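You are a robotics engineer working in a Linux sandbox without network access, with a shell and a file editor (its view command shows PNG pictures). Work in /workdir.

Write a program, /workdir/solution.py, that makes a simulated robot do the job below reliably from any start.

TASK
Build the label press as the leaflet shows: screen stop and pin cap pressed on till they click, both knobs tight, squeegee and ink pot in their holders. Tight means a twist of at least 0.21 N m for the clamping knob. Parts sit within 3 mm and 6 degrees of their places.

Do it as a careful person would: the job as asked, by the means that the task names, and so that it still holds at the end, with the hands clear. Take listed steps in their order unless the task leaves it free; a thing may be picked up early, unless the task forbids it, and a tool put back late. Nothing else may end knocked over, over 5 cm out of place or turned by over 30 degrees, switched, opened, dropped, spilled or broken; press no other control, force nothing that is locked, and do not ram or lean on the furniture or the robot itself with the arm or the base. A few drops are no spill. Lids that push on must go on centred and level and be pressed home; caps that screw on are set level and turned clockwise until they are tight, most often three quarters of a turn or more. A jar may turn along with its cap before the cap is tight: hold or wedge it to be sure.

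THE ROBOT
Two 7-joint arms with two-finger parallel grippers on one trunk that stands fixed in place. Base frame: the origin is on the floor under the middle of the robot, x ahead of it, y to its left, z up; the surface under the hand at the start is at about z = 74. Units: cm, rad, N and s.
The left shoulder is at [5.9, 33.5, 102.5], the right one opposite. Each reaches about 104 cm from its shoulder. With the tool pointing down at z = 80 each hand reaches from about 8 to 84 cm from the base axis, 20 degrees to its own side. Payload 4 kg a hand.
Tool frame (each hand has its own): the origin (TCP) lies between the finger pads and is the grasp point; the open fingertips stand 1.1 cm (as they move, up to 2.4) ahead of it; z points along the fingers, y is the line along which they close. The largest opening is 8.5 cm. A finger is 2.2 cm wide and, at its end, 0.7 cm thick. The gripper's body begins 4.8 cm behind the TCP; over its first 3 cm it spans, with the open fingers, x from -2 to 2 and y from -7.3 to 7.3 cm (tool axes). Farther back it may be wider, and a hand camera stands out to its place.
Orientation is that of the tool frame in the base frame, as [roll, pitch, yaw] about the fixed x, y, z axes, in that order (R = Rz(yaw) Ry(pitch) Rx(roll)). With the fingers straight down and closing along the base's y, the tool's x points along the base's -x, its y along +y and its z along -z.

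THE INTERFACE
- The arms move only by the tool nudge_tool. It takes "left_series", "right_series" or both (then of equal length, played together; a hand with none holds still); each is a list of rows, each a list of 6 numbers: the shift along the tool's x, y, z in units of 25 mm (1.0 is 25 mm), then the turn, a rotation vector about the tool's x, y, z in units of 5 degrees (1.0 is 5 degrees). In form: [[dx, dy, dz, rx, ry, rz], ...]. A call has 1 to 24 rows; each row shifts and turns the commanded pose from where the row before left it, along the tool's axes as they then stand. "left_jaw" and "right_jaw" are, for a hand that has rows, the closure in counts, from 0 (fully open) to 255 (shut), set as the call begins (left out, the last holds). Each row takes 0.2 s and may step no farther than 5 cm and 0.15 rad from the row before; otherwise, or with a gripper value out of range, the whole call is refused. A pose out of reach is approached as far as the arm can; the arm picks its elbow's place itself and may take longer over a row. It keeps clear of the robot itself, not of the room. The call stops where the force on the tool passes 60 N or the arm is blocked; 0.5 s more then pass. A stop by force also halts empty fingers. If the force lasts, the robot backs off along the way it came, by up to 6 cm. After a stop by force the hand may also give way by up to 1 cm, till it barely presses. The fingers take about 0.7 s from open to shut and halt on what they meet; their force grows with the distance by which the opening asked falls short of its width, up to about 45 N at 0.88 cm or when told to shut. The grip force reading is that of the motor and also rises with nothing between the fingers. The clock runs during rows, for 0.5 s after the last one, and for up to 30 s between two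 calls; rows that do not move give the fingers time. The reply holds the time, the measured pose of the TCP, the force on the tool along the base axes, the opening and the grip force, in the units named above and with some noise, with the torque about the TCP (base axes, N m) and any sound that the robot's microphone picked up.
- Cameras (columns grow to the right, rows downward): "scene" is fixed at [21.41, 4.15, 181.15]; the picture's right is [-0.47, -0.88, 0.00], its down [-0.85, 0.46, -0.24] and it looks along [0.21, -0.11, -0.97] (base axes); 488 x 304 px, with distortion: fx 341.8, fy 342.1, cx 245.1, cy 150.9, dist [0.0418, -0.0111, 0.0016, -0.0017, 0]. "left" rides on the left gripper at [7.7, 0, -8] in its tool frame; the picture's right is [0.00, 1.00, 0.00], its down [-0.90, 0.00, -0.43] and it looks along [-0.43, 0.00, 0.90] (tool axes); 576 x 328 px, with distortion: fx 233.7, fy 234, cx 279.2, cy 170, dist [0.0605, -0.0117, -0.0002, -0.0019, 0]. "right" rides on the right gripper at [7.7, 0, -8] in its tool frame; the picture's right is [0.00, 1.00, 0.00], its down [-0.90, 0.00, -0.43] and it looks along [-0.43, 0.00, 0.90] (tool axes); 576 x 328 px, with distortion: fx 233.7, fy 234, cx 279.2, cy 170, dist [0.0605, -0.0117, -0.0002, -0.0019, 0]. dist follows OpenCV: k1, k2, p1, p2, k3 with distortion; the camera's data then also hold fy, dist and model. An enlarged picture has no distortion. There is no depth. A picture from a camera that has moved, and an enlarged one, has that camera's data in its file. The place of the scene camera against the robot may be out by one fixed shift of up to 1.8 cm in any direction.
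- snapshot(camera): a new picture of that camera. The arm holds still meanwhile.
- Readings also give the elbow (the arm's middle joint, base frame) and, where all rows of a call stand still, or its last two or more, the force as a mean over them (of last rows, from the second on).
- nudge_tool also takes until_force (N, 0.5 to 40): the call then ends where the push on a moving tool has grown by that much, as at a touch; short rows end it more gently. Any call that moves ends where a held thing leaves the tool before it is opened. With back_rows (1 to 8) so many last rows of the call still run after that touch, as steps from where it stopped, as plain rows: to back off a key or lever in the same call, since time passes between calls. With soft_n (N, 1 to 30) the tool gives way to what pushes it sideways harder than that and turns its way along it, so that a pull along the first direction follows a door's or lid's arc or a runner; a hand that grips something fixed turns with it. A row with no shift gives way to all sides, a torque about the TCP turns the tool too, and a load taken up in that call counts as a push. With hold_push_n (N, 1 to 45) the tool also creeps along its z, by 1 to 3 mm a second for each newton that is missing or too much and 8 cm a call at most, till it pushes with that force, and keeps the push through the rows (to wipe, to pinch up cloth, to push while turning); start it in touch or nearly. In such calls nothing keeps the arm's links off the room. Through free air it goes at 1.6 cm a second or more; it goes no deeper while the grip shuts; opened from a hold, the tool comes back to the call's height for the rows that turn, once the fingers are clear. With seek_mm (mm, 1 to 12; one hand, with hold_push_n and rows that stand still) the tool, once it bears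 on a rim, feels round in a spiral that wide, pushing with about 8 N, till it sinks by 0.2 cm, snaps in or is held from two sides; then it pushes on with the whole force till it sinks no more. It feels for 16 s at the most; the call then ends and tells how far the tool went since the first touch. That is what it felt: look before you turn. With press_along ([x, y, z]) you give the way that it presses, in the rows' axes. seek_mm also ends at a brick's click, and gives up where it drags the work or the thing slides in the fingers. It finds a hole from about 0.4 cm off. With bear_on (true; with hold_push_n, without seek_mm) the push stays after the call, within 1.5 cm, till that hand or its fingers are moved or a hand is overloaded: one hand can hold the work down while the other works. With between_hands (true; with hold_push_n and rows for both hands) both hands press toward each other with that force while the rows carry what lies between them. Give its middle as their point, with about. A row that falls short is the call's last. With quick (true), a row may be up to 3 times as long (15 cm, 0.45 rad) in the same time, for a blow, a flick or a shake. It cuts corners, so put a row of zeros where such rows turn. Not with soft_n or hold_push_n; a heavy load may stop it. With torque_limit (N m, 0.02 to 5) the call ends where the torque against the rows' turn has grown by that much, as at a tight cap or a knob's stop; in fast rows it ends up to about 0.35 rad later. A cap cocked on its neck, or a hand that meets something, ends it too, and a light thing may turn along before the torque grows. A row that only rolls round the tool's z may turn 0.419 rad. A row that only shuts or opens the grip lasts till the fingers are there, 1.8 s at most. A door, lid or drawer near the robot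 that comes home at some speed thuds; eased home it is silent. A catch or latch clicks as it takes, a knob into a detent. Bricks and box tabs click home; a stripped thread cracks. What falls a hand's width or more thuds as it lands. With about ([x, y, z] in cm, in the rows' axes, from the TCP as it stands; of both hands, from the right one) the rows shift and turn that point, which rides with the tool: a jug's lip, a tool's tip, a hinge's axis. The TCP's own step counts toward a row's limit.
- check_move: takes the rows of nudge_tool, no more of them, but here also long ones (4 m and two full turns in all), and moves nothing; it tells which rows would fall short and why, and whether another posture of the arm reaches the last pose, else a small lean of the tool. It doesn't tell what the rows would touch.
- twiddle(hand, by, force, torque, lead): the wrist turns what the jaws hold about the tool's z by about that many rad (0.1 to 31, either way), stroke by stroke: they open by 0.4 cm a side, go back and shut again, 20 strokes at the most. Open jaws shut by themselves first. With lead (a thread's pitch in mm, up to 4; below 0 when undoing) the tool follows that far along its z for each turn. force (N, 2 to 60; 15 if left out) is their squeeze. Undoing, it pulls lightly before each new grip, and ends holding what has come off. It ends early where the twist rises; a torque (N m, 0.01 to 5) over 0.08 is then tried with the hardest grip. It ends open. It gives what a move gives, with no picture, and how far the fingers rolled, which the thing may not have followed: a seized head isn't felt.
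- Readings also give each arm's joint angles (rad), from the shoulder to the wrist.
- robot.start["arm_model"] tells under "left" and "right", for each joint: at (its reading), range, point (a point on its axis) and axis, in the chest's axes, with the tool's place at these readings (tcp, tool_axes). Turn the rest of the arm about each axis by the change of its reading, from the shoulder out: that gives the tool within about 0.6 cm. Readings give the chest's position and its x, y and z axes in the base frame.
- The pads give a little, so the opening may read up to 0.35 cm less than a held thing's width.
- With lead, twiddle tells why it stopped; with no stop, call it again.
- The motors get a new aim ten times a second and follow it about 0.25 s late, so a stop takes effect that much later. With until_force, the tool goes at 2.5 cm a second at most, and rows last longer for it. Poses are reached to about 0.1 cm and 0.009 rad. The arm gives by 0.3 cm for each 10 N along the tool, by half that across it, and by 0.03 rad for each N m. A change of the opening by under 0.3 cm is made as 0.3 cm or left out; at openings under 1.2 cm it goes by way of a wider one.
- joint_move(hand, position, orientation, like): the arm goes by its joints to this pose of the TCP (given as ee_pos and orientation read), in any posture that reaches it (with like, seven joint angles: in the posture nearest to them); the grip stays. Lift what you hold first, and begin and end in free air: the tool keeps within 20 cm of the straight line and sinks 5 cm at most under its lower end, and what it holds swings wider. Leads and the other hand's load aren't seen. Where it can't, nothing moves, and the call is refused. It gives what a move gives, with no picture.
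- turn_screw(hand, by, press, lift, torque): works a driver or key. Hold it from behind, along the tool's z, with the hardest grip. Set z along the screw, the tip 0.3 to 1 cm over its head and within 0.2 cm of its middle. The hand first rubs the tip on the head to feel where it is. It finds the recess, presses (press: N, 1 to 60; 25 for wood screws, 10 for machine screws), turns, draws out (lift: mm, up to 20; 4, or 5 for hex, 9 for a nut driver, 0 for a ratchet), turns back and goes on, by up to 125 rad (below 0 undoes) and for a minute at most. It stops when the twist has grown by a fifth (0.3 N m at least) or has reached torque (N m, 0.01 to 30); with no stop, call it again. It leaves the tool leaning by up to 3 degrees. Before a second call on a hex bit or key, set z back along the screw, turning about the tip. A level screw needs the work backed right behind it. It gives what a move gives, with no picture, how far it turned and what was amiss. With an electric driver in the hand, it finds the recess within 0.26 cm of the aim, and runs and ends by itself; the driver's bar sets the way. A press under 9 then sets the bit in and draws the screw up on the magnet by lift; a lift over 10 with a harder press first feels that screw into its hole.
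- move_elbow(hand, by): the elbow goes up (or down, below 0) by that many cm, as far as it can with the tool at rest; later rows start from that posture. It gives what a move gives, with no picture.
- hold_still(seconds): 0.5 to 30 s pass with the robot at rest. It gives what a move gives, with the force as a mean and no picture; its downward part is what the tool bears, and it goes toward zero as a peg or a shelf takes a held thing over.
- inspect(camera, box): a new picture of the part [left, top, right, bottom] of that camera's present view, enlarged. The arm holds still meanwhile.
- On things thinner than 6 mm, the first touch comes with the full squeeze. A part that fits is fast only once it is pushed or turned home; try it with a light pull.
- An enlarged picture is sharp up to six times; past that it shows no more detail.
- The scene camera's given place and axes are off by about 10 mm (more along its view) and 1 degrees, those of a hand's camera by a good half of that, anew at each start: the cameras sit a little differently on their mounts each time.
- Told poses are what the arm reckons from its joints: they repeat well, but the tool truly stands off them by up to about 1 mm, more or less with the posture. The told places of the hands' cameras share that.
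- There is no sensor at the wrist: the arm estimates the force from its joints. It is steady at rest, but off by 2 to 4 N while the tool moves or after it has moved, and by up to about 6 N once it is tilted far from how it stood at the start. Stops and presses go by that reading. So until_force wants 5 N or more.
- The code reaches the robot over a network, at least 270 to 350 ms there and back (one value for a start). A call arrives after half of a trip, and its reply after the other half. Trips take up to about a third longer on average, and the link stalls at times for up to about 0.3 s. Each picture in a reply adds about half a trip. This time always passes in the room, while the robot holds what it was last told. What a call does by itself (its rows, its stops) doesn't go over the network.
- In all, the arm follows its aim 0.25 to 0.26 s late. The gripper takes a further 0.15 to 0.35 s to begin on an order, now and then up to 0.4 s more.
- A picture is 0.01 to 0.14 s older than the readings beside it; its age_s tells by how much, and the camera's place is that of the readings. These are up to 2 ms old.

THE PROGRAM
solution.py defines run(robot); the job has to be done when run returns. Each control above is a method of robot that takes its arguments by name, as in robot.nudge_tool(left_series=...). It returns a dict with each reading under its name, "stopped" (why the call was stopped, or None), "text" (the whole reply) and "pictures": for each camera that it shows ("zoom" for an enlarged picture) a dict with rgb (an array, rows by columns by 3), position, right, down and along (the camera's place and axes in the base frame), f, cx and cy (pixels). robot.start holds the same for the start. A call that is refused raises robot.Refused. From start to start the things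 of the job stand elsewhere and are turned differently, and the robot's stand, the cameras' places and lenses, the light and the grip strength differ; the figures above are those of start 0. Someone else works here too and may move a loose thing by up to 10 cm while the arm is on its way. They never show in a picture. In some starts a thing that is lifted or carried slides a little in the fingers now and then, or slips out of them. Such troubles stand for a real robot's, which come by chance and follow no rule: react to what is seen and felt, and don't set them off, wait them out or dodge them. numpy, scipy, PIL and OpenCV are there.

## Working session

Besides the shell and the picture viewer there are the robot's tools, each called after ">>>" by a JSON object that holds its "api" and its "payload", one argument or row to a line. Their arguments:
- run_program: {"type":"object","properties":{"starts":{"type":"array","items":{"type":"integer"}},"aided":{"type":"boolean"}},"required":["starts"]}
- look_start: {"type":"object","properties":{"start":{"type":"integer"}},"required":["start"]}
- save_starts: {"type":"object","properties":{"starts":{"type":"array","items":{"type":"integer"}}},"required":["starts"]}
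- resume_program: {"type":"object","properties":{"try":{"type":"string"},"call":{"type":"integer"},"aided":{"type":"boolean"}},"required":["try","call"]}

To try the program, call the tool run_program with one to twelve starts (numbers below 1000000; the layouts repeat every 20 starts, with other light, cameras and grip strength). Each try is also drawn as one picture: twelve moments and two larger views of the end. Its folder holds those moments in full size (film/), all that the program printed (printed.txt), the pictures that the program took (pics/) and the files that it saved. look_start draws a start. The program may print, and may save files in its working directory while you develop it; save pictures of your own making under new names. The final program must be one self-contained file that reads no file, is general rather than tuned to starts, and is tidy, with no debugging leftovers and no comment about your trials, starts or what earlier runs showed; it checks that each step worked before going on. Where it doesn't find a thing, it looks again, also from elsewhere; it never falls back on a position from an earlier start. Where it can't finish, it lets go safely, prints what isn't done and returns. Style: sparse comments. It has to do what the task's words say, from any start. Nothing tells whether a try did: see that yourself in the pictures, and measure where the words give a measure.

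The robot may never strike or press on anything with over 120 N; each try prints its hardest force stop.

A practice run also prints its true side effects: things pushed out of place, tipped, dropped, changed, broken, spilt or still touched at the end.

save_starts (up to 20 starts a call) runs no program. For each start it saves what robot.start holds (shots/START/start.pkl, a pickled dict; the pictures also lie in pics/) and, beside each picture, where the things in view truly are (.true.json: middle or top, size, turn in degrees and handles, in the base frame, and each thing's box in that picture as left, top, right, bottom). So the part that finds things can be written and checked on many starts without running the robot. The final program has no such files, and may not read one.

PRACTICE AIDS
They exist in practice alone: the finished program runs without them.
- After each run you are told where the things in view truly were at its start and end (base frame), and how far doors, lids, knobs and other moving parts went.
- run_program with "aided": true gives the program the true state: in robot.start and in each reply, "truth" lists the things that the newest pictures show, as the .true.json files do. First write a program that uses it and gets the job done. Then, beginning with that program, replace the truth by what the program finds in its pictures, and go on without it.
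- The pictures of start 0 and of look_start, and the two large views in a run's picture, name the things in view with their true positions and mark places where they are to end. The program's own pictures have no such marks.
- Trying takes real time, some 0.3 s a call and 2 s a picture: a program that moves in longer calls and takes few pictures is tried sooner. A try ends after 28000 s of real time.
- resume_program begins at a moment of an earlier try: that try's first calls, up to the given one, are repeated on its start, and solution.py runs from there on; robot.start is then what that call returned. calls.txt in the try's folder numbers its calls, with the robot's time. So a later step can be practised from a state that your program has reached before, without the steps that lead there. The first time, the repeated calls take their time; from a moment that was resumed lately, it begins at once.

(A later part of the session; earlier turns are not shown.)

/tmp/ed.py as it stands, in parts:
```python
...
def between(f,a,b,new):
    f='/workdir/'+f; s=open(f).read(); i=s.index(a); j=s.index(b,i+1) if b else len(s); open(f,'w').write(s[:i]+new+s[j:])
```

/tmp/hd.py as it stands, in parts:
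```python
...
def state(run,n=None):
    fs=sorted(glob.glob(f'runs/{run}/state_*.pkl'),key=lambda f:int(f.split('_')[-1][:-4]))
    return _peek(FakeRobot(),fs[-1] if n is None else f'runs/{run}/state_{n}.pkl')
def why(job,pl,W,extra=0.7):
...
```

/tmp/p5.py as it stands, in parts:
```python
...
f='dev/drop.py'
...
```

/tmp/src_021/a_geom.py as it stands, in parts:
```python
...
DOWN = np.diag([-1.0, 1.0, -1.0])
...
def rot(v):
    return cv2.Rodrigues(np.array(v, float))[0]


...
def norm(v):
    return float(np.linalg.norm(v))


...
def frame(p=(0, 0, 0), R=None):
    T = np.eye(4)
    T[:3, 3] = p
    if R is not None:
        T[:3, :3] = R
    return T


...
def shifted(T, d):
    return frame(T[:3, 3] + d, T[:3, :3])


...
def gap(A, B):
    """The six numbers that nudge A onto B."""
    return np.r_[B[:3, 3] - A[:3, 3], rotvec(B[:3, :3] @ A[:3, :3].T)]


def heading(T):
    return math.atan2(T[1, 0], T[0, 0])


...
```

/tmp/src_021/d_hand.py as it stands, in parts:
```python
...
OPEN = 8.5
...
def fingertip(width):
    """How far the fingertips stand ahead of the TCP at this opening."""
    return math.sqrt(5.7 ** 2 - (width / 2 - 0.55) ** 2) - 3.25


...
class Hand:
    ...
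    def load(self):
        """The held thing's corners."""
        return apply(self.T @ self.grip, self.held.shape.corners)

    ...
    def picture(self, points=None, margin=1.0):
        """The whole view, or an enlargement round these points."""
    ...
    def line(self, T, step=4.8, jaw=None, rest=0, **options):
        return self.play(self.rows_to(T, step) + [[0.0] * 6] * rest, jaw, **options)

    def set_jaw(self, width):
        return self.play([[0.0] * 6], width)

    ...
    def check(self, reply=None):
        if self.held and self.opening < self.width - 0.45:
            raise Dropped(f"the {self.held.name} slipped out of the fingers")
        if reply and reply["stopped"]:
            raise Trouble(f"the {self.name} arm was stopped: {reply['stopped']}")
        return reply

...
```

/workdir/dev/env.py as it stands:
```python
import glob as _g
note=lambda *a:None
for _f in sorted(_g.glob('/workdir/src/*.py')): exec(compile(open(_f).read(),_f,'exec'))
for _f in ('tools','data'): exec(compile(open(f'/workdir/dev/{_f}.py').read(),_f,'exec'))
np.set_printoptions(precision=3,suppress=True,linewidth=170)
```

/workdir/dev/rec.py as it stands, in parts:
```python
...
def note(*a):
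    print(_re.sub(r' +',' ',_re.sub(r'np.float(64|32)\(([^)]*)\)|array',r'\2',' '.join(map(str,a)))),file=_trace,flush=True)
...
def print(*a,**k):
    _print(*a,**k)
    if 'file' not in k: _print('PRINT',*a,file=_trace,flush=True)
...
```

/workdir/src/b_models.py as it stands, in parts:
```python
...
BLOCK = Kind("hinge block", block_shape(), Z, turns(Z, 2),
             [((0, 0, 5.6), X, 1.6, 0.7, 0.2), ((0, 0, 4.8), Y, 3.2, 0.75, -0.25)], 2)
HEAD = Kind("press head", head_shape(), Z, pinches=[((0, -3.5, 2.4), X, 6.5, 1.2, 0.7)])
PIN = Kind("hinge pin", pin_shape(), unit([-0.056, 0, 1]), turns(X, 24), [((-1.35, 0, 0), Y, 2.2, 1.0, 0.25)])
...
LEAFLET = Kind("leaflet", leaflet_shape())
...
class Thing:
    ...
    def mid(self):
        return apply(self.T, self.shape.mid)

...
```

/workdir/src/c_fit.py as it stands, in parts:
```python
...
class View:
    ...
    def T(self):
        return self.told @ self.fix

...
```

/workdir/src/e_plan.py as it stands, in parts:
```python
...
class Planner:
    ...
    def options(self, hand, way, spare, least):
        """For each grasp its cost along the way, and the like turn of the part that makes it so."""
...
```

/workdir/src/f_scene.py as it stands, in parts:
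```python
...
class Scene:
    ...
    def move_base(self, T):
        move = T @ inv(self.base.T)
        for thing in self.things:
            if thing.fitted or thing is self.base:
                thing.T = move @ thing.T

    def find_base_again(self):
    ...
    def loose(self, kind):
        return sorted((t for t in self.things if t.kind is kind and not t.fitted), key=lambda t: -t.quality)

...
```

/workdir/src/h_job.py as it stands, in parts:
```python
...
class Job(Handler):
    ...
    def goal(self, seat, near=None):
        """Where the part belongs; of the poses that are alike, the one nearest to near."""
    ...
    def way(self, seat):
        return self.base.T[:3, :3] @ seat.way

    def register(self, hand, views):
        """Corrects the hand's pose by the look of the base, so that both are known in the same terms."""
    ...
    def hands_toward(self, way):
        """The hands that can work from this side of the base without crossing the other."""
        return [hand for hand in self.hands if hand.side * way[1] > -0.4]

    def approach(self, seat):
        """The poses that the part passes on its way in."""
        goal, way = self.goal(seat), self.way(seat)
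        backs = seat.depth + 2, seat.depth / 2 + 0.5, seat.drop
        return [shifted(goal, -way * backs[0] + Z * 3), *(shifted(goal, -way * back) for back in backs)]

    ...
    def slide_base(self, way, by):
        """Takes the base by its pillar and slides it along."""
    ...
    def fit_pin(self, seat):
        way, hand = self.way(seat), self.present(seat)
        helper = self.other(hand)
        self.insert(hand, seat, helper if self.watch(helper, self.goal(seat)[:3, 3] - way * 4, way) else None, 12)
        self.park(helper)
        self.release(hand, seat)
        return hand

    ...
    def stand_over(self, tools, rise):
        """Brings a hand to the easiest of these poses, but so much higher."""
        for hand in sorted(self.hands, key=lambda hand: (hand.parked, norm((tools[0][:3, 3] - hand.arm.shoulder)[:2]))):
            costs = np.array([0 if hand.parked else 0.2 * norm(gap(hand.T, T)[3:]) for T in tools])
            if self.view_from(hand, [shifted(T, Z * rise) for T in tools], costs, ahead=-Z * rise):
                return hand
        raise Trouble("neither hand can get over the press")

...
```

```bash
cd /workdir && cat /tmp/hd.py /tmp/ed.py dev/rec.py dev/drop.py tr.sh seg.sh; ls runs/025_start152 | head -30; ./tr.sh 025_start152 160 | tail -40
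```

```text
exec(open('dev/env.py').read())
exec(open('dev/rec.py').read().split("_print=print")[0].replace("open('trace.txt','w')","sys.stdout"))
class FakeRobot: pass
def state(run,n=None):
    fs=sorted(glob.glob(f'runs/{run}/state_*.pkl'),key=lambda f:int(f.split('_')[-1][:-4]))
    return _peek(FakeRobot(),fs[-1] if n is None else f'runs/{run}/state_{n}.pkl')
def why(job,pl,W,extra=0.7):
    for hand in job.hands:
        i,j,tools=pl.candidates(W[-1]); moves=[T@inv(W[-1]) for T in W]
        if not len(tools): print('no candidates'); return
        st=np.array([pl.strain(hand,m@tools) for m in moves]); ok=np.flatnonzero(np.isfinite(st.max(0)))
        print(hand.name,len(tools),np.isfinite(st).sum(1),len(ok))
        for m in moves:
            D={t.name:np.array([t.shape.distance(apply(inv(t.T)@m@tools[k],np.vstack(hand_points(round(pl.widths[j[k]]+extra,1)))),2) for k in ok]) for t in job.things if t is not pl.thing and norm(t.mid-m[:3,3]-W[-1][:3,3])<40}
            print('   ',[(n,int((d<0.3).sum()),round(float(d.max()),1)) for n,d in D.items() if (d<0.3).any()])
def sub(f,a,b,n=1):
    f='/workdir/'+f; s=open(f).read(); assert s.count(a)>=1,(f,a); open(f,'w').write(s.replace(a,b) if n==0 else s.replace(a,b,n))
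def between(f,a,b,new):
    f='/workdir/'+f; s=open(f).read(); i=s.index(a); j=s.index(b,i+1) if b else len(s); open(f,'w').write(s[:i]+new+s[j:])


# ---- development recorder
import pickle as _pickle, time as _time, traceback as _tb
np.set_printoptions(precision=3,suppress=True,linewidth=200)
_trace=open('trace.txt','w'); _job=[None]; _rec=[None]
import re as _re
def note(*a):
    print(_re.sub(r' +',' ',_re.sub(r'np.float(64|32)\(([^)]*)\)|array',r'\2',' '.join(map(str,a)))),file=_trace,flush=True)
class Rec:
    def __init__(s,robot):
        s._r=robot; s.start=robot.start; s.Refused=robot.Refused; s.log=[('start',{},s._strip(robot.start))]; s.n=0; s.t0=_time.time(); s.wait=0; s.now=robot.start['t']; s.marks={}
    def _strip(s,rep):
        rep=dict(rep)
        rep['pictures']={c:{**p,'rgb':cv2.imencode('.png',p['rgb'])[1]} for c,p in rep.get('pictures',{}).items()}
        return rep
    def __getattr__(s,name):
        f=getattr(s._r,name)
        def g(**kw):
            t=_time.time()
            try: rep=f(**kw)
            except s.Refused as e:
                s.log.append((name,kw,str(e))); note('   # REFUSED',name,e); raise
            s.wait+=_time.time()-t
            s.n+=1; s.log.append((name,kw,s._strip(rep))); s.now=rep.get('t',s.now)
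            show(s.n,name,kw,rep)
            j=_job[0]
            if j is not None and name in('inspect','snapshot'):
                s.marks[len(s.log)-1]=dict(n=s.n,things=[(t.name,t.T.copy(),t.fitted) for t in j.things],fix={h.name:h.fix.copy() for h in j.hands},tint={h.name:h.tint for h in j.hands},offset={h.name:h.offset.copy() for h in j.hands},held={h.name:(h.held.name,h.grip.copy()) for h in j.hands if h.held},mount={h.name:h.mount for h in j.hands},level=j.level,top=j.top)
            return rep
        return g
    def save(s):
        _pickle.dump(s.log,open('log.pkl','wb')); _pickle.dump(s.marks,open('marks.pkl','wb')); print('# real %.0f s, waiting %.0f s; robot %.0f s'%(_time.time()-s.t0,s.wait,s.now))
def show(n,name,kw,rep):
    if name=='check_move':
        if 'short' in rep['text']: note('   #',n,'check',rep['text'][:260])
        return
    if name in('inspect','snapshot'): note('   #',n,name[:4],kw.get('camera'),kw.get('box','')); return
    hs=[h for h in('left','right') if h+'_series' in kw or kw.get('hand')==h]
    o={k:(np.round(v,2).tolist() if not isinstance(v,(str,bool)) else v) for k,v in kw.items() if 'series' not in k and k not in('hand','like','position','orientation')}
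    known=('t:','left_','right_','chest','left joints','right joints')
    extra=[l for l in rep['text'].split('\n') if not l.startswith(known)]
    extra=[_re.sub(r'; the commanded pose now lies.*','',_re.sub(r'(left|right) joints allow.*','',l)).replace('the force on the tool changed by as much as was asked','TOUCH') for l in extra]
    note('   #',n,rep['t'],name[:5],*[f"{h[0]}{len(kw.get(h+'_series',[]))} {rep[h+'_ee_pos']} F{rep[h+'_force']} w{rep[h+'_opening']}" for h in hs],o or '',' | '.join(extra)[:400])
import os as _os
_named={}
def _names(robot):
    d={'robot':robot}
    for k,v in list(globals().items()):
        if isinstance(v,Kind): d['K'+k]=v; d['S'+k]=v.shape
        if isinstance(v,type) and v.__module__==Kind.__module__: d['C'+v.__name__]=v
    return d
class _P(_pickle.Pickler):
    def persistent_id(s,o): return s.ids.get(id(o))
class _U(_pickle.Unpickler):
    def persistent_load(s,k): return s.names[k]
def checkpoint(job):
    r=_rec[0]; note('CHECKPOINT',r.n)
    with open('state_%d.pkl'%r.n,'wb') as f:
        p=_P(f); p.ids={id(v):k for k,v in _names(job.robot).items()}
        firsts=[h.first for h in job.hands]
        for h in job.hands: h.first=None
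        p.dump(job)
        for h,v in zip(job.hands,firsts): h.first=v
def _peek(robot,path):
    u=_U(open(path,'rb')); u.names=_names(robot); return u.load()
def _load(robot,path):
    u=_U(open(path,'rb')); u.names=_names(robot); job=u.load(); job.state.update(robot.start); _job[0]=job
    
    for h in job.hands: h.mean=h.told; h.usual=getattr(h,'usual',np.zeros(3))
    job.upset=job.upset if isinstance(job.upset,dict) else {k:job.base.mid for k in job.upset}
    job.failures=getattr(job,"failures",[]); job.slid=getattr(job,"slid",0.0)
    for t in job.things: t.doubtful=getattr(t,"doubtful",False)
    job.snaps=getattr(job,'snaps',0); job.surveyed=getattr(job,'surveyed',True)
    fresh=seats()
    for a,b in zip(fresh,job.seats): a.thing=b.thing; a.done=getattr(b,"done",b.thing is not None)
    job.seats=fresh
    _rec[0].n=int(path.split('_')[-1][:-4]); return job
_print=print
def print(*a,**k):
    _print(*a,**k)
    if 'file' not in k: _print('PRINT',*a,file=_trace,flush=True)
_init=Scene.__init__
def _init2(s,robot):
    _init(s,robot); _job[0]=s
Scene.__init__=_init2
_run=run
def run(robot):
    r=_rec[0]=Rec(robot)
    global Job,real
    if 'RESUME' in globals() and robot.start['t']>0:
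        import glob
        def fits(f):
            try: j=_peek(r,f)
            except Exception: return False
            return all(norm(np.subtract(j.state[k],robot.start[k]))<0.08 for k in('left_ee_pos','right_ee_pos')) and abs(j.state['t']-robot.start['t'])<8
        path=next(f for f in sorted(glob.glob('/workdir/runs/*/state_*.pkl'),reverse=True) if fits(f)); note('RESUMED',path)
        job=_load(r,path); real=Job; Job=lambda robot:job
        if 'AFTER' in globals(): AFTER(job)
    try: _run(r)
    except Exception: print(_tb.format_exc())
    finally:
        try: _report(r)
        except Exception: print(_tb.format_exc())
        r.save()
_NAMES={'press base':BASE,'platen post':POST,'label platen':PLATEN,'hinge block':BLOCK,'press head':HEAD,'hinge pin':PIN,'printing screen':SCREEN,'clamp bar':BAR,'squeegee':SQUEEGEE,'white ink pot':POT,'pin cap':CAP,'screen stop':STOP,'clamping knob':KNOB,'leaflet':LEAFLET}
def _truth(rep):
    t=rep.get('truth'); t=t.get('things',t) if isinstance(t,dict) else t
    if isinstance(t,dict): t=sum((v['things'] if isinstance(v,dict) else v for v in t.values()),[])
    return t
def _report(r):
    j=_job[0]
    if not r.start.get('truth') or j.base is None: return
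    t=_truth(r.snapshot(camera='scene')); b=next(x for x in t if x['name']=='press base'); R=j.base.T[:3,:3]; out=[]; worst=0
    for s in j.seats:
        want=apply(s.place,s.kind.shape.mid)-(0,0,3.3)
        c=[((np.array(x['centre'])-b['centre'])@R-want,x) for x in t if _NAMES.get(x['name']) is s.kind]
        if not c: out.append(s.kind.name+' unseen'); continue
        d,x=min(c,key=lambda p:norm(p[0])); worst=max(worst,norm(d)); tilt=x['tilt']%90; tilt=min(tilt,90-tilt); dy=0 if s.free else (x['yaw']-b['yaw']+45)%90-45
        note('TRUE',s.kind.name,d.round(2),tilt,dy)
        if norm(d)>0.22 or tilt>3 or abs(dy)>3: out.append('%s %s t%d y%d'%(s.kind.name,d.round(2),tilt,dy))
    print('# worst %.2f'%worst,'; '.join(out))

_dropped=set()
_fetch=Handler.fetch
_LAY=[(50,-18),(37,-20),(49,-23),(55,-18),(44,-19),(34,-29),(38,-26),(42,-18),(36,-22),(38,-21),(39,-28),(46,-19),(45,-16),(48,-20),(40,-21),(40,-22),(42,-21),(41,-13),(44,-21),(38,-17)]
_lay=[]
def _fetch2(self,kind,way,finishers):
    plan=_fetch(self,kind,way,finishers)
    if not _lay: _lay.append(int(np.linalg.norm(np.array(_LAY)-_home[0][:2],axis=1).argmin()) if _home else 0)
    drops=DROP.get(_lay[0],()) if isinstance(DROP,dict) else DROP
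    rng=np.random.default_rng(int(abs(self.base.T[0,3])*1000)+PARTS.index(kind)+17*len(_dropped))
    if kind not in _dropped and kind.name in drops:
        _dropped.add(kind); hand=plan.hand
        spot=apply(self.base.T,(rng.uniform(-15,15),rng.uniform(-15,12),0))
        T=shifted(hand.T,np.r_[(spot-hand.load.mean(0))[:2],TABLE+9.8-hand.load[:,2].min()])
        try: hand.travel(T)
        except Dropped: raise
        except Trouble: pass
        note('DROP',kind.name,hand.load.mean(0).round(1))
        hand.set_jaw(OPEN); hand.set_jaw(0); hand.check()
    return plan
Handler.fetch=_fetch2
_add=Scene.add
def _add2(self,thing,views):
    out=_add(self,thing,views)
    t=_truth(self.state)
    if t and self.surveyed:
        c=[x for x in t if _NAMES.get(x['name']) is thing.kind]
        if c:
            x=min(c,key=lambda x:norm(x['centre']-thing.mid)); note('  truth',x['centre'],x['yaw'],x['tilt'],'err',(thing.mid-x['centre']).round(2))
    return out
Scene.add=_add2
_home=[]
_cw=Job.clear_way
def _cw2(self):
    _home.append(self.base.mid); return _cw(self)
Job.clear_way=_cw2
_hunt=Scene.hunt
def _hunt2(self,kind,spot,reach):
    if self.state['t']>3000: raise Lost('dev time limit: '+kind.name)
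    return _hunt(self,kind,spot,reach)
Scene.hunt=_hunt2
#!/bin/bash
# tr.sh run [grep -v pattern]
cat /workdir/runs/$1*/trace.txt | grep -v "insp \|snap \(left\|right\)\|check \(left\|right\)" | cut -c1-${2:-260}
#!/bin/bash
# seg.sh run 'from-regex' 'to-regex' [width]
./tr.sh $1 ${4:-200} | awk -v a="$2" -v b="$3" '$0~a&&!d{f=1} f&&$0~b&&$0!~a{f=0;d=1} f' | grep -v "joint\|move_"
calls.txt
film
film.png
log.pkl
marks.pkl
pics
printed.txt
solution.py
state_0.pkl
state_149.pkl
state_187.pkl
state_219.pkl
state_245.pkl
state_272.pkl
state_301.pkl
state_328.pkl
state_355.pkl
trace.txt
 self.persist(self.fit, seat)
 ~~~~~~~~~~~~^^^^^^^^^^^^^^^^
 File "solution.py", line 2484, in persist
 raise trouble
 File "solution.py", line 2477, in persist
 return step(*arguments)
 File "solution.py", line 2443, in fit
 self.confirm(seat, steps.get(seat.kind, self.fit_plain)(seat))
 ~~~~~~~~~~~~~~~~~~~~~~~~~~~~~~~~~~~~^^^^^^
 File "solution.py", line 2304, in fit_pin
 way, hand = self.way(seat), self.present(seat)
 ~~~~~~~~~~~~^^^^^^
 File "solution.py", line 2105, in present
 plan = self.fetch(seat.kind, self.approach(seat), self.handicaps(seat))
 File "solution.py", line 2521, in _fetch2
 plan=_fetch(self,kind,way,finishers)
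 File "solution.py", line 1941, in fetch
 plan = planner.plan(way, handicaps)
 File "solution.py", line 1487, in plan
 raise Trouble(f"no grasp suits the {self.kind.name}")
<run_path>.Trouble: no grasp suits the hinge pin

 # 357 623.7 nudge r9 [33.93, -59.89, 106.08] F[0.8, 0.6, -1.1] w8.53 
PRINT Not done: hinge pin, pin cap, screen, clamp bar, knob, knob, ink pot, squeegee
 # 358 snap scene 
TRUE screen stop [-0.12 0.02 -0.06] 0 0
TRUE platen [-0.11 0.09 -0.09] 0 0.0
TRUE hinge block [ 0.11 0.09 -0.1 ] 0 0.0
TRUE hinge block [ 0.2 0.06 -0.1 ] 2 0.0
TRUE press head [ 0.23 -0.02 -0.06] 0 0.0
TRUE hinge pin [-12.77 -39.02 -4.2 ] 0 0
TRUE pin cap [-13.44 8.88 -5.6 ] 0 0
TRUE screen [16.07 44.03 -6.09] 0 14.0
TRUE clamp bar [ 11.73 -61.84 -6.55] 0 -9.0
TRUE knob [-8.67 15.03 -7.65] 0 0
TRUE knob [12.07 -4.59 -7.65] 0 0
TRUE ink pot [ -5.96 -34.13 -0.78] 0 0
TRUE squeegee [ 11.2 -44.19 -3.1 ] 0 13.0
PRINT # worst 63.28 platen post unseen; hinge block [ 0.2   0.06 -0.1 ] t2 y0; press head [ 0.23 -0.02 -0.06] t0 y0; hinge pin [-12.77 -39.02  -4.2 ] t0 y0; pin
PRINT # real 743 s, waiting 689 s; robot 624 s
```

```bash
cd /workdir && cat > /tmp/a.py <<'EOF'
exec(open('/tmp/hd.py').read())
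job=state('025_start152')
print(job.base.T[:3,3], np.degrees(heading(job.base.T)))
L=[t for t in job.things if t.kind is LEAFLET][0]
print('leaflet',L.T[:3,3],np.degrees(heading(L.T)))
seat=job.seat(PIN)
W=job.approach(seat)
print([w[:3,3].round(1) for w in W])
pl=Planner(job,Thing(PIN,job.goal(seat)))
why(job,pl,W)
for by in np.arange(0,5,0.5):
    j=state('025_start152')
    j.move_base(shifted(j.base.T,j.way(seat)*by))
    pl=Planner(j,Thing(PIN,j.goal(j.seat(PIN))))
    print(by,[ (np.isfinite(c).sum(), c.min().round(2)) for c in [pl.options(h,j.approach(j.seat(PIN)),0.7,0.02)[0] for h in j.hands]])
EOF
python3 /tmp/a.py; ./seg.sh 025_start152 'clear way' 'plan' 200 | head -50
```

```text
[ 42.229 -16.692  73.883] -172.3830460822885
leaflet [63.965 -7.264 74.001] -89.07867781171109
[array([ 65.3, -24.2,  83.5]), array([ 65.3, -24.2,  80.5]), array([ 57. , -25.3,  80.5]), array([ 49.8, -26.3,  80.5])]
left 432 [ 80  96 144 176] 80
    []
    [('leaflet', 64, 0.6)]
    [('base', 18, 2.0), ('press head', 48, 2.0)]
    [('base', 12, 2.0), ('hinge block', 48, 2.0), ('press head', 40, 1.0)]
right 432 [288 288 288 262] 192
    [('leaflet', 72, 1.5)]
    [('leaflet', 192, 0.1)]
    [('leaflet', 8, 2.0)]
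    []
0.0 [(np.int64(0), np.float64(inf)), (np.int64(0), np.float64(inf))]
0.5 [(np.int64(8), np.float64(1.7)), (np.int64(12), np.float64(0.07))]
1.0 [(np.int64(8), np.float64(1.65)), (np.int64(16), np.float64(0.09))]
1.5 [(np.int64(8), np.float64(1.6)), (np.int64(16), np.float64(0.11))]
2.0 [(np.int64(8), np.float64(1.56)), (np.int64(16), np.float64(0.12))]
2.5 [(np.int64(8), np.float64(1.52)), (np.int64(16), np.float64(0.14))]
3.0 [(np.int64(8), np.float64(1.47)), (np.int64(16), np.float64(0.16))]
3.5 [(np.int64(8), np.float64(1.43)), (np.int64(24), np.float64(0.17))]
4.0 [(np.int64(8), np.float64(1.39)), (np.int64(26), np.float64(0.18))]
4.5 [(np.int64(8), np.float64(1.35)), (np.int64(32), np.float64(0.0))]
clear way 2.5
 # 152 293.2 nudge l13 [45.76, -22.76, 86.77] F[-1.1, 0.1, 1.5] w8.53 {'left_jaw': 0} 
 # 156 315.6 nudge l4 [45.68, -22.74, 87.04] F[1.2, -0.8, -0.2] w8.53 {'left_jaw': 0} 
register [-0.005 0.029 0.045 -0.003 0.001 -0.005] 0.68 443
 # 159 320.6 nudge l6 [45.64, -22.76, 78.96] F[1.3, -1.3, 0.5] w8.53 {'until_force': 9} 
 # 160 322.6 nudge l1 [45.56, -22.78, 79.04] F[0.9, 0.5, 1.1] w6.0 {'left_jaw': 255} 
 # 161 325.3 nudge l9 [43.91, -22.72, 79.02] F[17.2, 1.6, 0.1] w6.0 {'until_force': 40} 
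 # 162 327.9 nudge l1 [43.75, -22.68, 78.95] F[1.3, -0.6, 0.3] w8.53 {'left_jaw': 0} 
 # 163 329.6 nudge l4 [42.36, -23.18, 86.89] F[2.5, 0.6, -2.2] w8.53 
 # 165 334.6 nudge l18 [34.06, 60.09, 105.92] F[1.3, -1.1, 0.9] w8.53 
 # 169 345.3 nudge r1 [39.36, -16.77, 107.25] F[1.0, -2.7, -2.5] w8.53 {'right_jaw': 0} 
base again [ 0.17 0.31 0. -0. -0. -0.01] 0.71
clear way 1.0
 # 175 357.1 nudge r3 [43.92, -22.7, 87.1] F[-0.3, 0.2, -2.3] w8.53 {'right_jaw': 0} 
register [-0.003 0.028 0.038 -0.001 -0.003 -0.001] 0.63 441
 # 178 362.1 nudge r6 [43.89, -22.64, 79.07] F[-1.3, -0.3, -0.7] w8.53 {'until_force': 9} 
 # 179 364.1 nudge r1 [43.86, -22.65, 79.11] F[-2.3, 1.5, 2.0] w6.0 {'right_jaw': 255} 
 # 180 366.0 nudge r5 [43.03, -22.87, 79.08] F[14.3, 4.0, -1.1] w6.0 {'until_force': 40} 
 # 181 368.1 nudge r1 [43.0, -22.88, 79.09] F[1.1, 1.3, -1.0] w8.53 {'right_jaw': 0} 
 # 182 370.0 nudge r5 [42.15, -23.0, 87.17] F[-0.7, 0.5, -2.8] w8.53 
 # 185 373.9 nudge r11 [38.67, -16.38, 107.47] F[0.9, -2.8, -5.3] w8.53 {'right_jaw': 0} 
base again [ 0.06 -0.07 0.01 0. -0. -0.01] 0.7
clear way 0.0
CHECKPOINT 187
```

View /workdir/runs/025_start152/film.png

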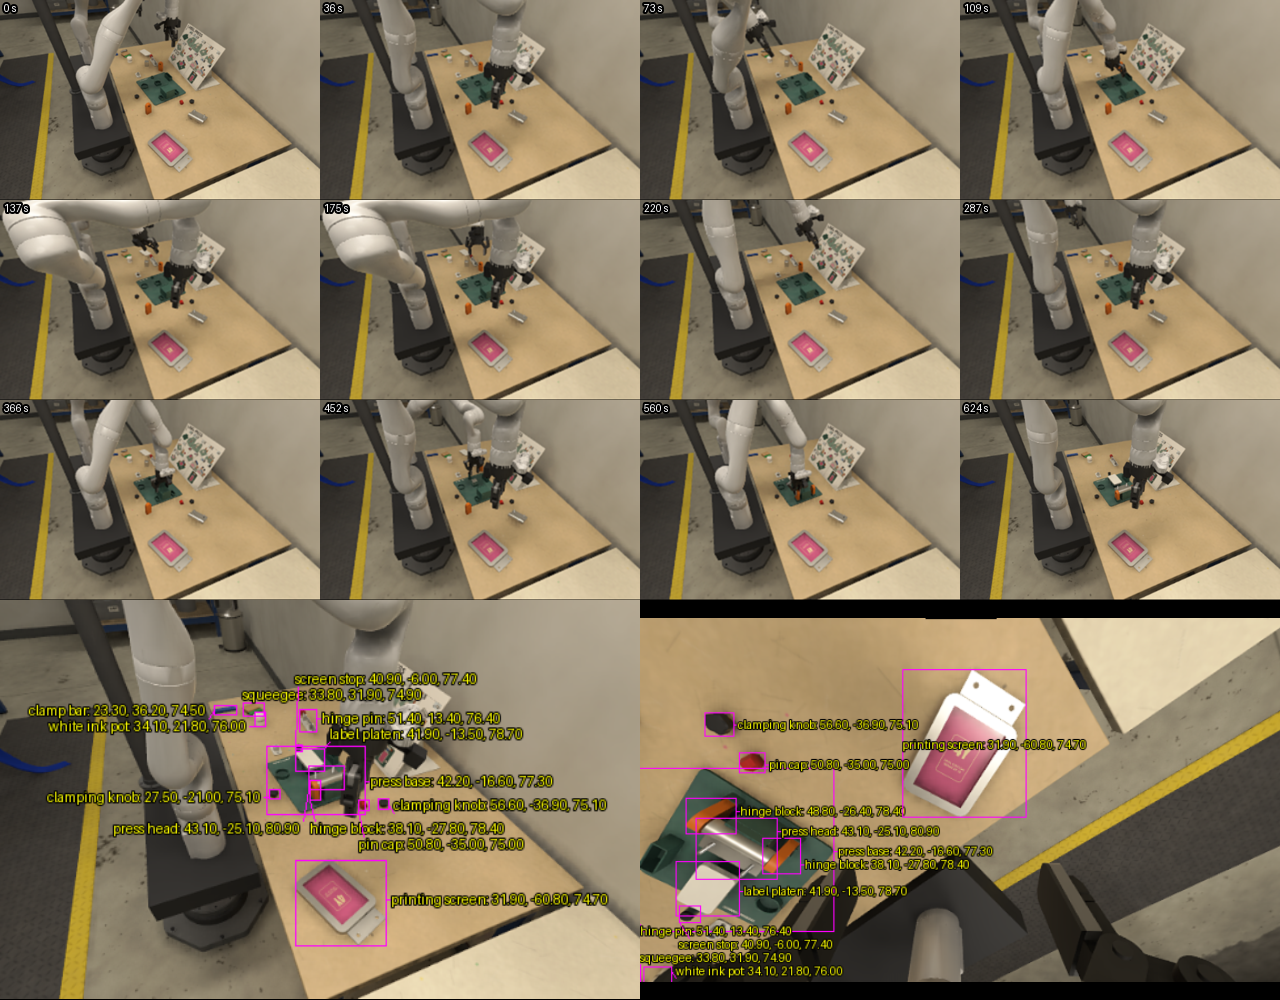

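```bash
cd /workdir && cat > /tmp/a.py <<'EOF'
import pickle
L=pickle.load(open('runs/025_start152/log.pkl','rb'))
ok=[x for x in L if not isinstance(x[2],str)]
for n in (160,161,162,163,180,181,182):
    name,kw,rep=ok[n]
    print(n,name,{k:(v if 'series' not in k else (len(v),v[0])) for k,v in kw.items()})
    print('   ',[l for l in rep['text'].split('\n') if not l.startswith(('left_j','right_j','chest','left_e','right_e'))])
EOF
python3 /tmp/a.py | cut -c1-900
```

```text
160 nudge_tool {'left_series': (1, [0.0, 0.0, 0.0, 0.0, 0.0, 0.0]), 'left_jaw': 255}
    ['t: 322.6', 'left_orientation: [3.14, 0.003, -1.419]', 'left_force: [0.9, 0.5, 1.1]', 'left_mean force: [0.11, -0.15, 0.78]', 'left_torque: [0.32, 1.17, -0.21]', 'left_opening: 6.0', 'left_grasp_force: 34.0', 'right_orientation: [3.14, -0.004, -0.698]', 'right_force: [0.7, 0.8, -1.6]', 'right_mean force: [0.77, 0.88, -1.58]', 'right_torque: [-0.31, 0.04, -0.01]', 'right_opening: 8.53', 'right_grasp_force: 0.1', "left joints allow a turn about the tool's z of: [2.793, -3.84]"]
161 nudge_tool {'left_series': (9, [0.0003, 0.14233, 0.00095, -0.00056, 0.00394, 0.00016]), 'until_force': 40}
    ['t: 325.3', 'left_orientation: [-3.129, -0.004, -1.429]', 'left_force: [17.2, 1.6, 0.1]', 'left_torque: [0.5, -0.23, -0.43]', 'left_opening: 6.0', 'left_grasp_force: 33.4', 'right_orientation: [3.14, -0.004, -0.698]', 'right_force: [0.9, 0.9, -1.7]', 'right_torque: [-0.34, 0.07, 0.01]', 'right_opening: 8.53', 'right_grasp_force: 0.1', "left joints allow a turn about the tool's z of: [2.967, -3.84]"]
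162 nudge_tool {'left_series': (1, [0.0, 0.0, 0.0, 0.0, 0.0, 0.0]), 'left_jaw': 0}
    ['t: 327.9', 'left_orientation: [3.14, -0.005, -1.421]', 'left_force: [1.3, -0.6, 0.3]', 'left_mean force: [1.93, -0.5, -0.08]', 'left_torque: [0.37, 0.13, -0.15]', 'left_opening: 8.53', 'left_grasp_force: 0.0', 'right_orientation: [3.14, -0.004, -0.698]', 'right_force: [0.3, 0.9, -1.7]', 'right_mean force: [0.28, 0.92, -1.74]', 'right_torque: [-0.31, -0.08, -0.12]', 'right_opening: 8.53', 'right_grasp_force: 0.1', "left joints allow a turn about the tool's z of: [2.967, -3.84]"]
163 nudge_tool {'left_series': (4, [0.0018, 8e-05, -0.8, 0.0, 0.0, 0.0])}
    ['t: 329.6', 'left_orientation: [3.14, -0.005, -1.421]', 'left_force: [2.5, 0.6, -2.2]', 'left_torque: [0.03, 0.24, -0.04]', 'left_opening: 8.53', 'left_grasp_force: 0.1', 'right_orientation: [3.14, -0.004, -0.698]', 'right_force: [0.2, 0.9, -1.7]', 'right_torque: [-0.31, -0.08, -0.14]', 'right_opening: 8.53', 'right_grasp_force: 0.1', "left joints allow a turn about the tool's z of: [2.793, -3.665]"]
180 nudge_tool {'right_series': (5, [0.00311, 0.13921, -0.00214, -0.00084, -0.00237, -0.00781]), 'until_force': 40}
    ['t: 366.0', 'left_orientation: [3.138, 0.0, 0.693]', 'left_force: [0.6, -0.3, 1.7]', 'left_torque: [0.19, 0.05, -0.12]', 'left_opening: 8.53', 'left_grasp_force: 0.2', 'right_orientation: [-3.131, -0.001, -1.443]', 'right_force: [14.3, 4.0, -1.1]', 'right_torque: [-0.46, 1.29, -0.82]', 'right_opening: 6.0', 'right_grasp_force: 33.7', "right joints allow a turn about the tool's z of: [2.443, -5.934]"]
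181 nudge_tool {'right_series': (1, [0.0, 0.0, 0.0, 0.0, 0.0, 0.0]), 'right_jaw': 0}
    ['t: 368.1', 'left_orientation: [3.138, 0.0, 0.693]', 'left_force: [0.7, -0.2, 1.7]', 'left_mean force: [0.78, -0.1, 1.73]', 'left_torque: [0.18, 0.03, -0.07]', 'left_opening: 8.53', 'left_grasp_force: 0.0', 'right_orientation: [-3.133, -0.001, -1.443]', 'right_force: [1.1, 1.3, -1.0]', 'right_mean force: [1.0, 1.45, -1.18]', 'right_torque: [-0.24, 0.42, -0.04]', 'right_opening: 8.53', 'right_grasp_force: 0.1', "right joints allow a turn about the tool's z of: [2.443, -5.934]"]
182 nudge_tool {'right_series': (5, [-0.00019, -0.00284, -0.64052, -0.00298, 0.0, -0.0])}
    ['t: 370.0', 'left_orientation: [3.138, 0.0, 0.693]', 'left_force: [0.8, -0.1, 1.8]', 'left_torque: [0.17, 0.03, -0.07]', 'left_opening: 8.53', 'left_grasp_force: 0.0', 'right_orientation: [-3.131, -0.001, -1.426]', 'right_force: [-0.7, 0.5, -2.8]', 'right_torque: [0.0, 0.03, -0.06]', 'right_opening: 8.53', 'right_grasp_force: 0.0', "right joints allow a turn about the tool's z of: [2.618, -5.934]"]
```

```bash
cd /workdir && cat > /tmp/p.py <<'EOF'
exec(open('/tmp/ed.py').read())
between('src/h_job.py','    def slide_base(self','    def fit_pin(self','''    def slide_base(self, way, by):
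        """Takes the base by its pillar and slides it along."""
        tools = [self.base.T @ frame((0, 6.4, 3.2 + fingertip(6)), rot(Z * yaw) @ DOWN) for yaw in (math.pi / 2, -math.pi / 2)]
        hand = self.stand_over(tools, 8)
        tool = min(tools, key=lambda T: norm(gap(T, hand.T)[3:]))
        self.register(hand, [hand.picture()])
        hand.check(hand.line(tool, 1.5, until_force=9))
        hand.set_jaw(0)
        hand.line(shifted(tool, way * by), 0.3, rest=3)
        hand.set_jaw(OPEN)
        self.move_base(shifted(self.base.T, way * (gap(tool, hand.T)[:3] @ way)))
        hand.line(shifted(hand.T, Z * 8), 2)
        self.find_base_again()

    def pin_has_room(self, by):
        """Whether the pin could be put in, were the base so much farther along the pin's way."""
        pin, sketch = self.seat(PIN), copy.copy(self)
        sketch.things = [self.base, *(Thing(seat.kind, self.goal(seat)) for seat in self.seats if seat.kind in (BLOCK, HEAD)),
                         *(Thing(LEAFLET, shifted(leaflet.T, -self.way(pin) * by)) for leaflet in self.loose(LEAFLET))]
        planner = Planner(sketch, Thing(PIN, self.goal(pin)))
        return any(planner.options(hand, self.approach(pin), 0.7, 0.02)[0].min() < 3 for hand in self.hands_toward(-self.way(pin)))

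    def clear_way(self):
        """Slides the bare base along, should the leaflet stand where the pin has to set out."""
        for spare in (0.5, 0.3, 0.2):
            by = next((by for by in np.arange(0, 9, 0.25) if self.pin_has_room(by - spare)), 0)
            note("clear way", by)  #dev
            if not by:
                return
            self.slide_base(self.way(self.seat(PIN)), by + 0.3)

''')
EOF
python3 /tmp/p.py; ./build.sh dev; cat > /tmp/a.py <<'EOF'
exec(open('/tmp/hd.py').read())
import time
for r in sorted(glob.glob('runs/025_*')+glob.glob('runs/024_*')):
    ns=sorted(int(f.split('_')[-1][:-4]) for f in glob.glob(r+'/state_*.pkl'))
    j=state(r[5:],ns[1]); t=time.time()
    print(r,j.base.mid.round(1),next((by for by in np.arange(0, 9, 0.25) if j.pin_has_room(by - 0.5)), None),round(time.time()-t,1))
job=state('025_start140')
print([(t.name,t.mid.round(1)) for t in job.things if not t.fitted])
EOF
python3 /tmp/a.py; ./tr.sh 025_start140 160 | grep -v "^ #" | tail -60 | head -45
```

```text
2638 solution.py
runs/024_start122 [ 48.7 -23.1  77.2] 0.0 0.2
runs/024_start132 [ 44.6 -16.4  77.2] 3.0 2.2
runs/024_start133 [ 48.3 -19.8  77.3] 0.0 0.1
runs/024_start134 [ 39.6 -21.4  77.2] 0.0 0.1
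runs/025_start140 [ 50.5 -18.1  77.2] 0.0 0.1
runs/025_start141 [ 37.5 -19.7  77.2] 0.0 0.1
runs/025_start142 [ 48.6 -23.   77.2] 0.0 0.2
runs/025_start143 [ 55.3 -17.7  77.2] 0.0 0.2
runs/025_start144 [ 44.1 -18.9  77.2] 0.0 0.1
runs/025_start145 [ 34.3 -28.9  77.2] 0.0 0.1
runs/025_start146 [ 37.5 -26.   77.3] 0.0 0.1
runs/025_start147 [ 42.2 -18.1  77.3] 0.0 0.1
runs/025_start148 [ 36.1 -22.5  77.2] 0.0 0.1
runs/025_start149 [ 37.6 -20.9  77.2] 0.0 0.1
runs/025_start150 [ 38.9 -28.1  77.2] 0.0 0.1
runs/025_start152 [ 44.6 -16.5  77.2] 3.25 2.3
[('base', array([ 50.5, -18.1,  77.2])), ('leaflet', array([85.6, -3.1, 87. ])), ('cradle', array([66.5, 13.9, 75.2])), ('squeegee', array([48.7, 22.7, 74.8])), ('ink pot', array([61.5, 30.9, 75.9])), ('stand', array([50. ,  1.8, 74.8])), ('clamp bar', array([44.3, 34.4, 74.4])), ('knob', array([ 76.6, -33. ,  75. ])), ('screen', array([ 47. , -49. ,  74.6])), ('knob', array([ 40.8, -36.2,  75. ]))]
mouth 0.04 0.57 -0.38
found pin cap [ 67.86 -15.7 75.08] -87 [-0.01 0.87 0.49] 0.0
 truth [67.8, -15.7, 75.0] 93.0 90 err [0.06 0. 0.08]
plan pin cap [0 0] [ 0 96] [inf inf]
PRINT no grasp suits the pin cap
CHECKPOINT 566
hint [ 67.9 -15.7 75.1]
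found pin cap [ 67.86 -15.67 74.89] 93 [-0. -0. 1.] 1.43
 truth [67.8, -15.7, 75.0] 93.0 90 err [ 0.06 0.03 -0.11]
hunt pin cap [ 67.86 -15.7 75.09] [ 0.01 -0.87 0.49] 0.73 0.62
mouth 0.04 1.0 -0.42
mouth 0.04 0.55 -0.38
found pin cap [ 67.86 -15.7 75.09] -87 [-0.01 0.87 0.49] 0.0
 truth [67.8, -15.7, 75.0] 93.0 90 err [ 0.06 -0. 0.09]
plan pin cap [0 0] [ 0 96] [inf inf]
PRINT no grasp suits the pin cap
PRINT Stopping: no grasp suits the pin cap
Traceback (most recent call last):
 File "solution.py", line 2506, in run
 job.build()
 ~~~~~~~~~^^
 File "solution.py", line 2492, in build
 self.persist(self.fit, seat)
 ~~~~~~~~~~~~^^^^^^^^^^^^^^^^
 File "solution.py", line 2484, in persist
 raise trouble
 File "solution.py", line 2477, in persist
 return step(*arguments)
 File "solution.py", line 2443, in fit
 self.confirm(seat, steps.get(seat.kind, self.fit_plain)(seat))
 ~~~~~~~~~~~~~~~~~~~~~~~~~~~~~~~~~~~~^^^^^^
 File "solution.py", line 2322, in fit_cap
 way, hand = self.way(seat), self.present(seat)
 ~~~~~~~~~~~~^^^^^^
 File "solution.py", line 2105, in present
 plan = self.fetch(seat.kind, self.approach(seat), self.handicaps(seat))
 File "solution.py", line 2521, in _fetch2
 plan=_fetch(self,kind,way,finishers)
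 File "solution.py", line 1941, in fetch
 plan = planner.plan(way, handicaps)
 File "solution.py", line 1487, in plan
 raise Trouble(f"no grasp suits the {self.kind.name}")
<run_path>.Trouble: no grasp suits the pin cap

PRINT Not done: pin cap, screen, clamp bar, knob, knob, ink pot, squeegee
```

```bash
cd /workdir && for r in 145 150; do echo == $r; ./tr.sh 025_start$r 170 | grep -v "^ #" | awk '/DROP hinge pin/{f=1} f' | head -42; done
```

```text
== 145
DROP hinge pin [ 37. -33.5 84.9]
PRINT the hinge pin slipped out of the fingers
CHECKPOINT 417
hint [ 37.1 -33.5 85. ]
hint [51.4 -1.1 75.3]
found cradle [51.4 -0.97 75.28] 90 [ 0. -0. 1.] 1.69
hint [29.5 -2.5 74.9]
places (([ 17.3, -29.9, 79.3]), 0.58) (([ 19.7, -41.9, 81.7]), 0.48) (([ 34.1, -25.7, 76.9]), 0.24) (([ 19.7, -11.3, 85.3]), 0.2)
hunt hinge pin [ 16.6 -35.2 74.28] [-0.03 -0.74 0.68] 0.29 0.16
hunt hinge pin [ 16.43 -40.21 75.2 ] [0.14 0.75 0.64] 0.27 -0.02
hunt hinge pin [ 18.11 -35.17 78.15] [-0.07 -1. 0.05] 0.31 0.24
hint [ 26.9 -57.4 74.9]
hint [ 27.1 -14.8 74.9]
hint [ 42.5 -10.3 74.9]
hint [ 20.8 -15.3 74.9]
hint [20.8 -5.9 74.9]
hint [ 22.2 -77.2 74.9]
hint [ 45. -45.7 74.9]
hint [ 23.4 -48.2 74.9]
hint [ 19.6 -43.3 74.9]
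hint [ 19.6 -33.5 74.9]
hint [ 27.4 -42.9 74.9]
hint [ 20.9 -79.8 74.9]
hint [ 43.6 -75.9 74.9]
hint [ 44.3 -41.9 74.9]
hint [47.5 0.9 74.9]
hint [54.8 6.6 74.9]
hint [ 21.1 -16.6 74.9]
hint [ 29.5 -58.7 74.9]
hint [ 54.4 -21.2 74.9]
hint [ 32.5 -15.1 74.9]
places (([ 15.9, -32.3, 82.9]), 0.63) (([ 17.1, -28.7, 80.5]), 0.63) (([ 15.9, -29.9, 77.5]), 0.63) (([ 18.3, -39.5, 81.1]), 0.48) (([ 15.9, -19.1, 77.5]), 0.48)
hunt hinge pin [ 16.63 -34.41 74.49] [-0.04 -0.56 0.83] 0.39 0.16
hunt hinge pin [ 16.59 -34.06 74.21] [-0.05 -0.61 0.79] 0.28 0.1
hunt hinge pin [ 16.69 -36.13 74.96] [ 0.02 -0.39 0.92] 0.27 0.01
places (([42.8, 32.6, 75.1]), 0.63) (([55.4, 32.6, 75.1]), 0.52) (([60.8, 32.6, 75.1]), 0.5) (([38. , 32. , 75.1]), 0.38) (([49.4, 32.6, 75.1]), 0.37)
places (([15.2, 12.8, 75.7]), 0.73) (([15.8, 6.2, 76.3]), 0.73) (([41. , 33.2, 75.1]), 0.62) (([17.6, -2.2, 79.9]), 0.53) (([42.2, 28.4, 84.1]), 0.37)
hunt hinge pin [15.84 -2.58 74.4 ] [-0.02 -0.09 1. ] 0.31 0.61
found hinge pin [15.84 -2.58 74.4 ] 90 [-0.02 -0.09 1. ] 0.0
 truth [35.1, -32.5, 75.5] -135.0 93 err [-19.26 29.92 -1.1 ]
plan hinge pin [4 0] [76 76] [0.92 inf]
relook hinge pin [-0.01 0.05 -0.04 0.01 0. 0.01] 0.36 0.0
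== 150
DROP hinge pin [ 39.3 -21.2 99.3]
PRINT the hinge pin slipped out of the fingers
CHECKPOINT 372
hint [ 39.3 -21.2 99.3]
found pin cap [ 43.52 -15.38 74.89] 88 [-0. -0. 1.] 1.08
 truth [45.3, -47.7, 75.0] 76.0 90 err [-1.78 32.32 -0.11]
hint [51.4 -1. 75.2]
found cradle [51.36 -0.98 75.25] 90 [0. 0. 1.] 1.56
places (([20.7, -0.2, 84.1]), 0.57) (([ 17.1, -15.2, 78.1]), 0.52) (([ 16.5, -24.8, 77.5]), 0.32) (([ 20.1, -44. , 84.7]), 0.18) (([ 18.3, -43.4, 78.7]), 0.18)
hunt hinge pin [16.7 -6.69 74.42] [0.05 0.93 0.37] 0.32 -0.01
hunt hinge pin [ 16.08 -22.47 74.91] [-0.01 -0.59 0.81] 0.25 0.15
hunt hinge pin [ 16.66 -18.52 74.54] [-0.16 0.47 0.87] 0.28 0.08
gone pin cap
found pin cap [ 43.46 -15.44 74.89] 88 [ 0. -0. 1.] 1.14
 truth [45.3, -47.7, 75.0] 76.0 90 err [-1.84 32.26 -0.11]
gone pin cap
found pin cap [ 45.11 -47.56 74.89] 76 [0. 0. 1.] 1.35
 truth [45.3, -47.7, 75.0] 76.0 90 err [-0.19 0.14 -0.11]
gone pin cap
mouth 0.04 0.98 -0.29
found pin cap [ 45.27 -47.35 74.89] -103 [0. 0. 1.] 1.31
 truth [45.3, -47.7, 75.0] 76.0 90 err [-0.03 0.35 -0.11]
gone pin cap
found pin cap [ 43.65 -15.42 74.89] 89 [-0. -0. 1.] 1.18
 truth [45.3, -47.7, 75.0] 76.0 90 err [-1.65 32.28 -0.11]
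hint [ 43.5 -15.4 74.9]
gone pin cap
found pin cap [ 43.58 -15.43 74.89] 89 [-0. -0. 1.] 1.13
 truth [45.3, -47.7, 75.0] 76.0 90 err [-1.72 32.27 -0.11]
hint [ 45.1 -47.6 74.9]
gone pin cap
found pin cap [ 45.19 -47.51 74.89] -104 [ 0. -0. 1.] 1.49
 truth [45.3, -47.7, 75.0] 76.0 90 err [-0.11 0.19 -0.11]
gone pin cap
mouth 0.04 1.5 -0.54
found pin cap [ 43.47 -15.23 74.89] -91 [-0. 0. 1.] 1.14
 truth [45.3, -47.7, 75.0] 76.0 90 err [-1.83 32.47 -0.11]
gone pin cap
mouth 0.04 1.0 -0.61
found pin cap [ 45.04 -47.35 74.89] -103 [ 0. -0. 1.] 1.14
 truth [45.3, -47.7, 75.0] 76.0 90 err [-0.26 0.35 -0.11]
hint [ 45.2 -47.5 74.9]
```

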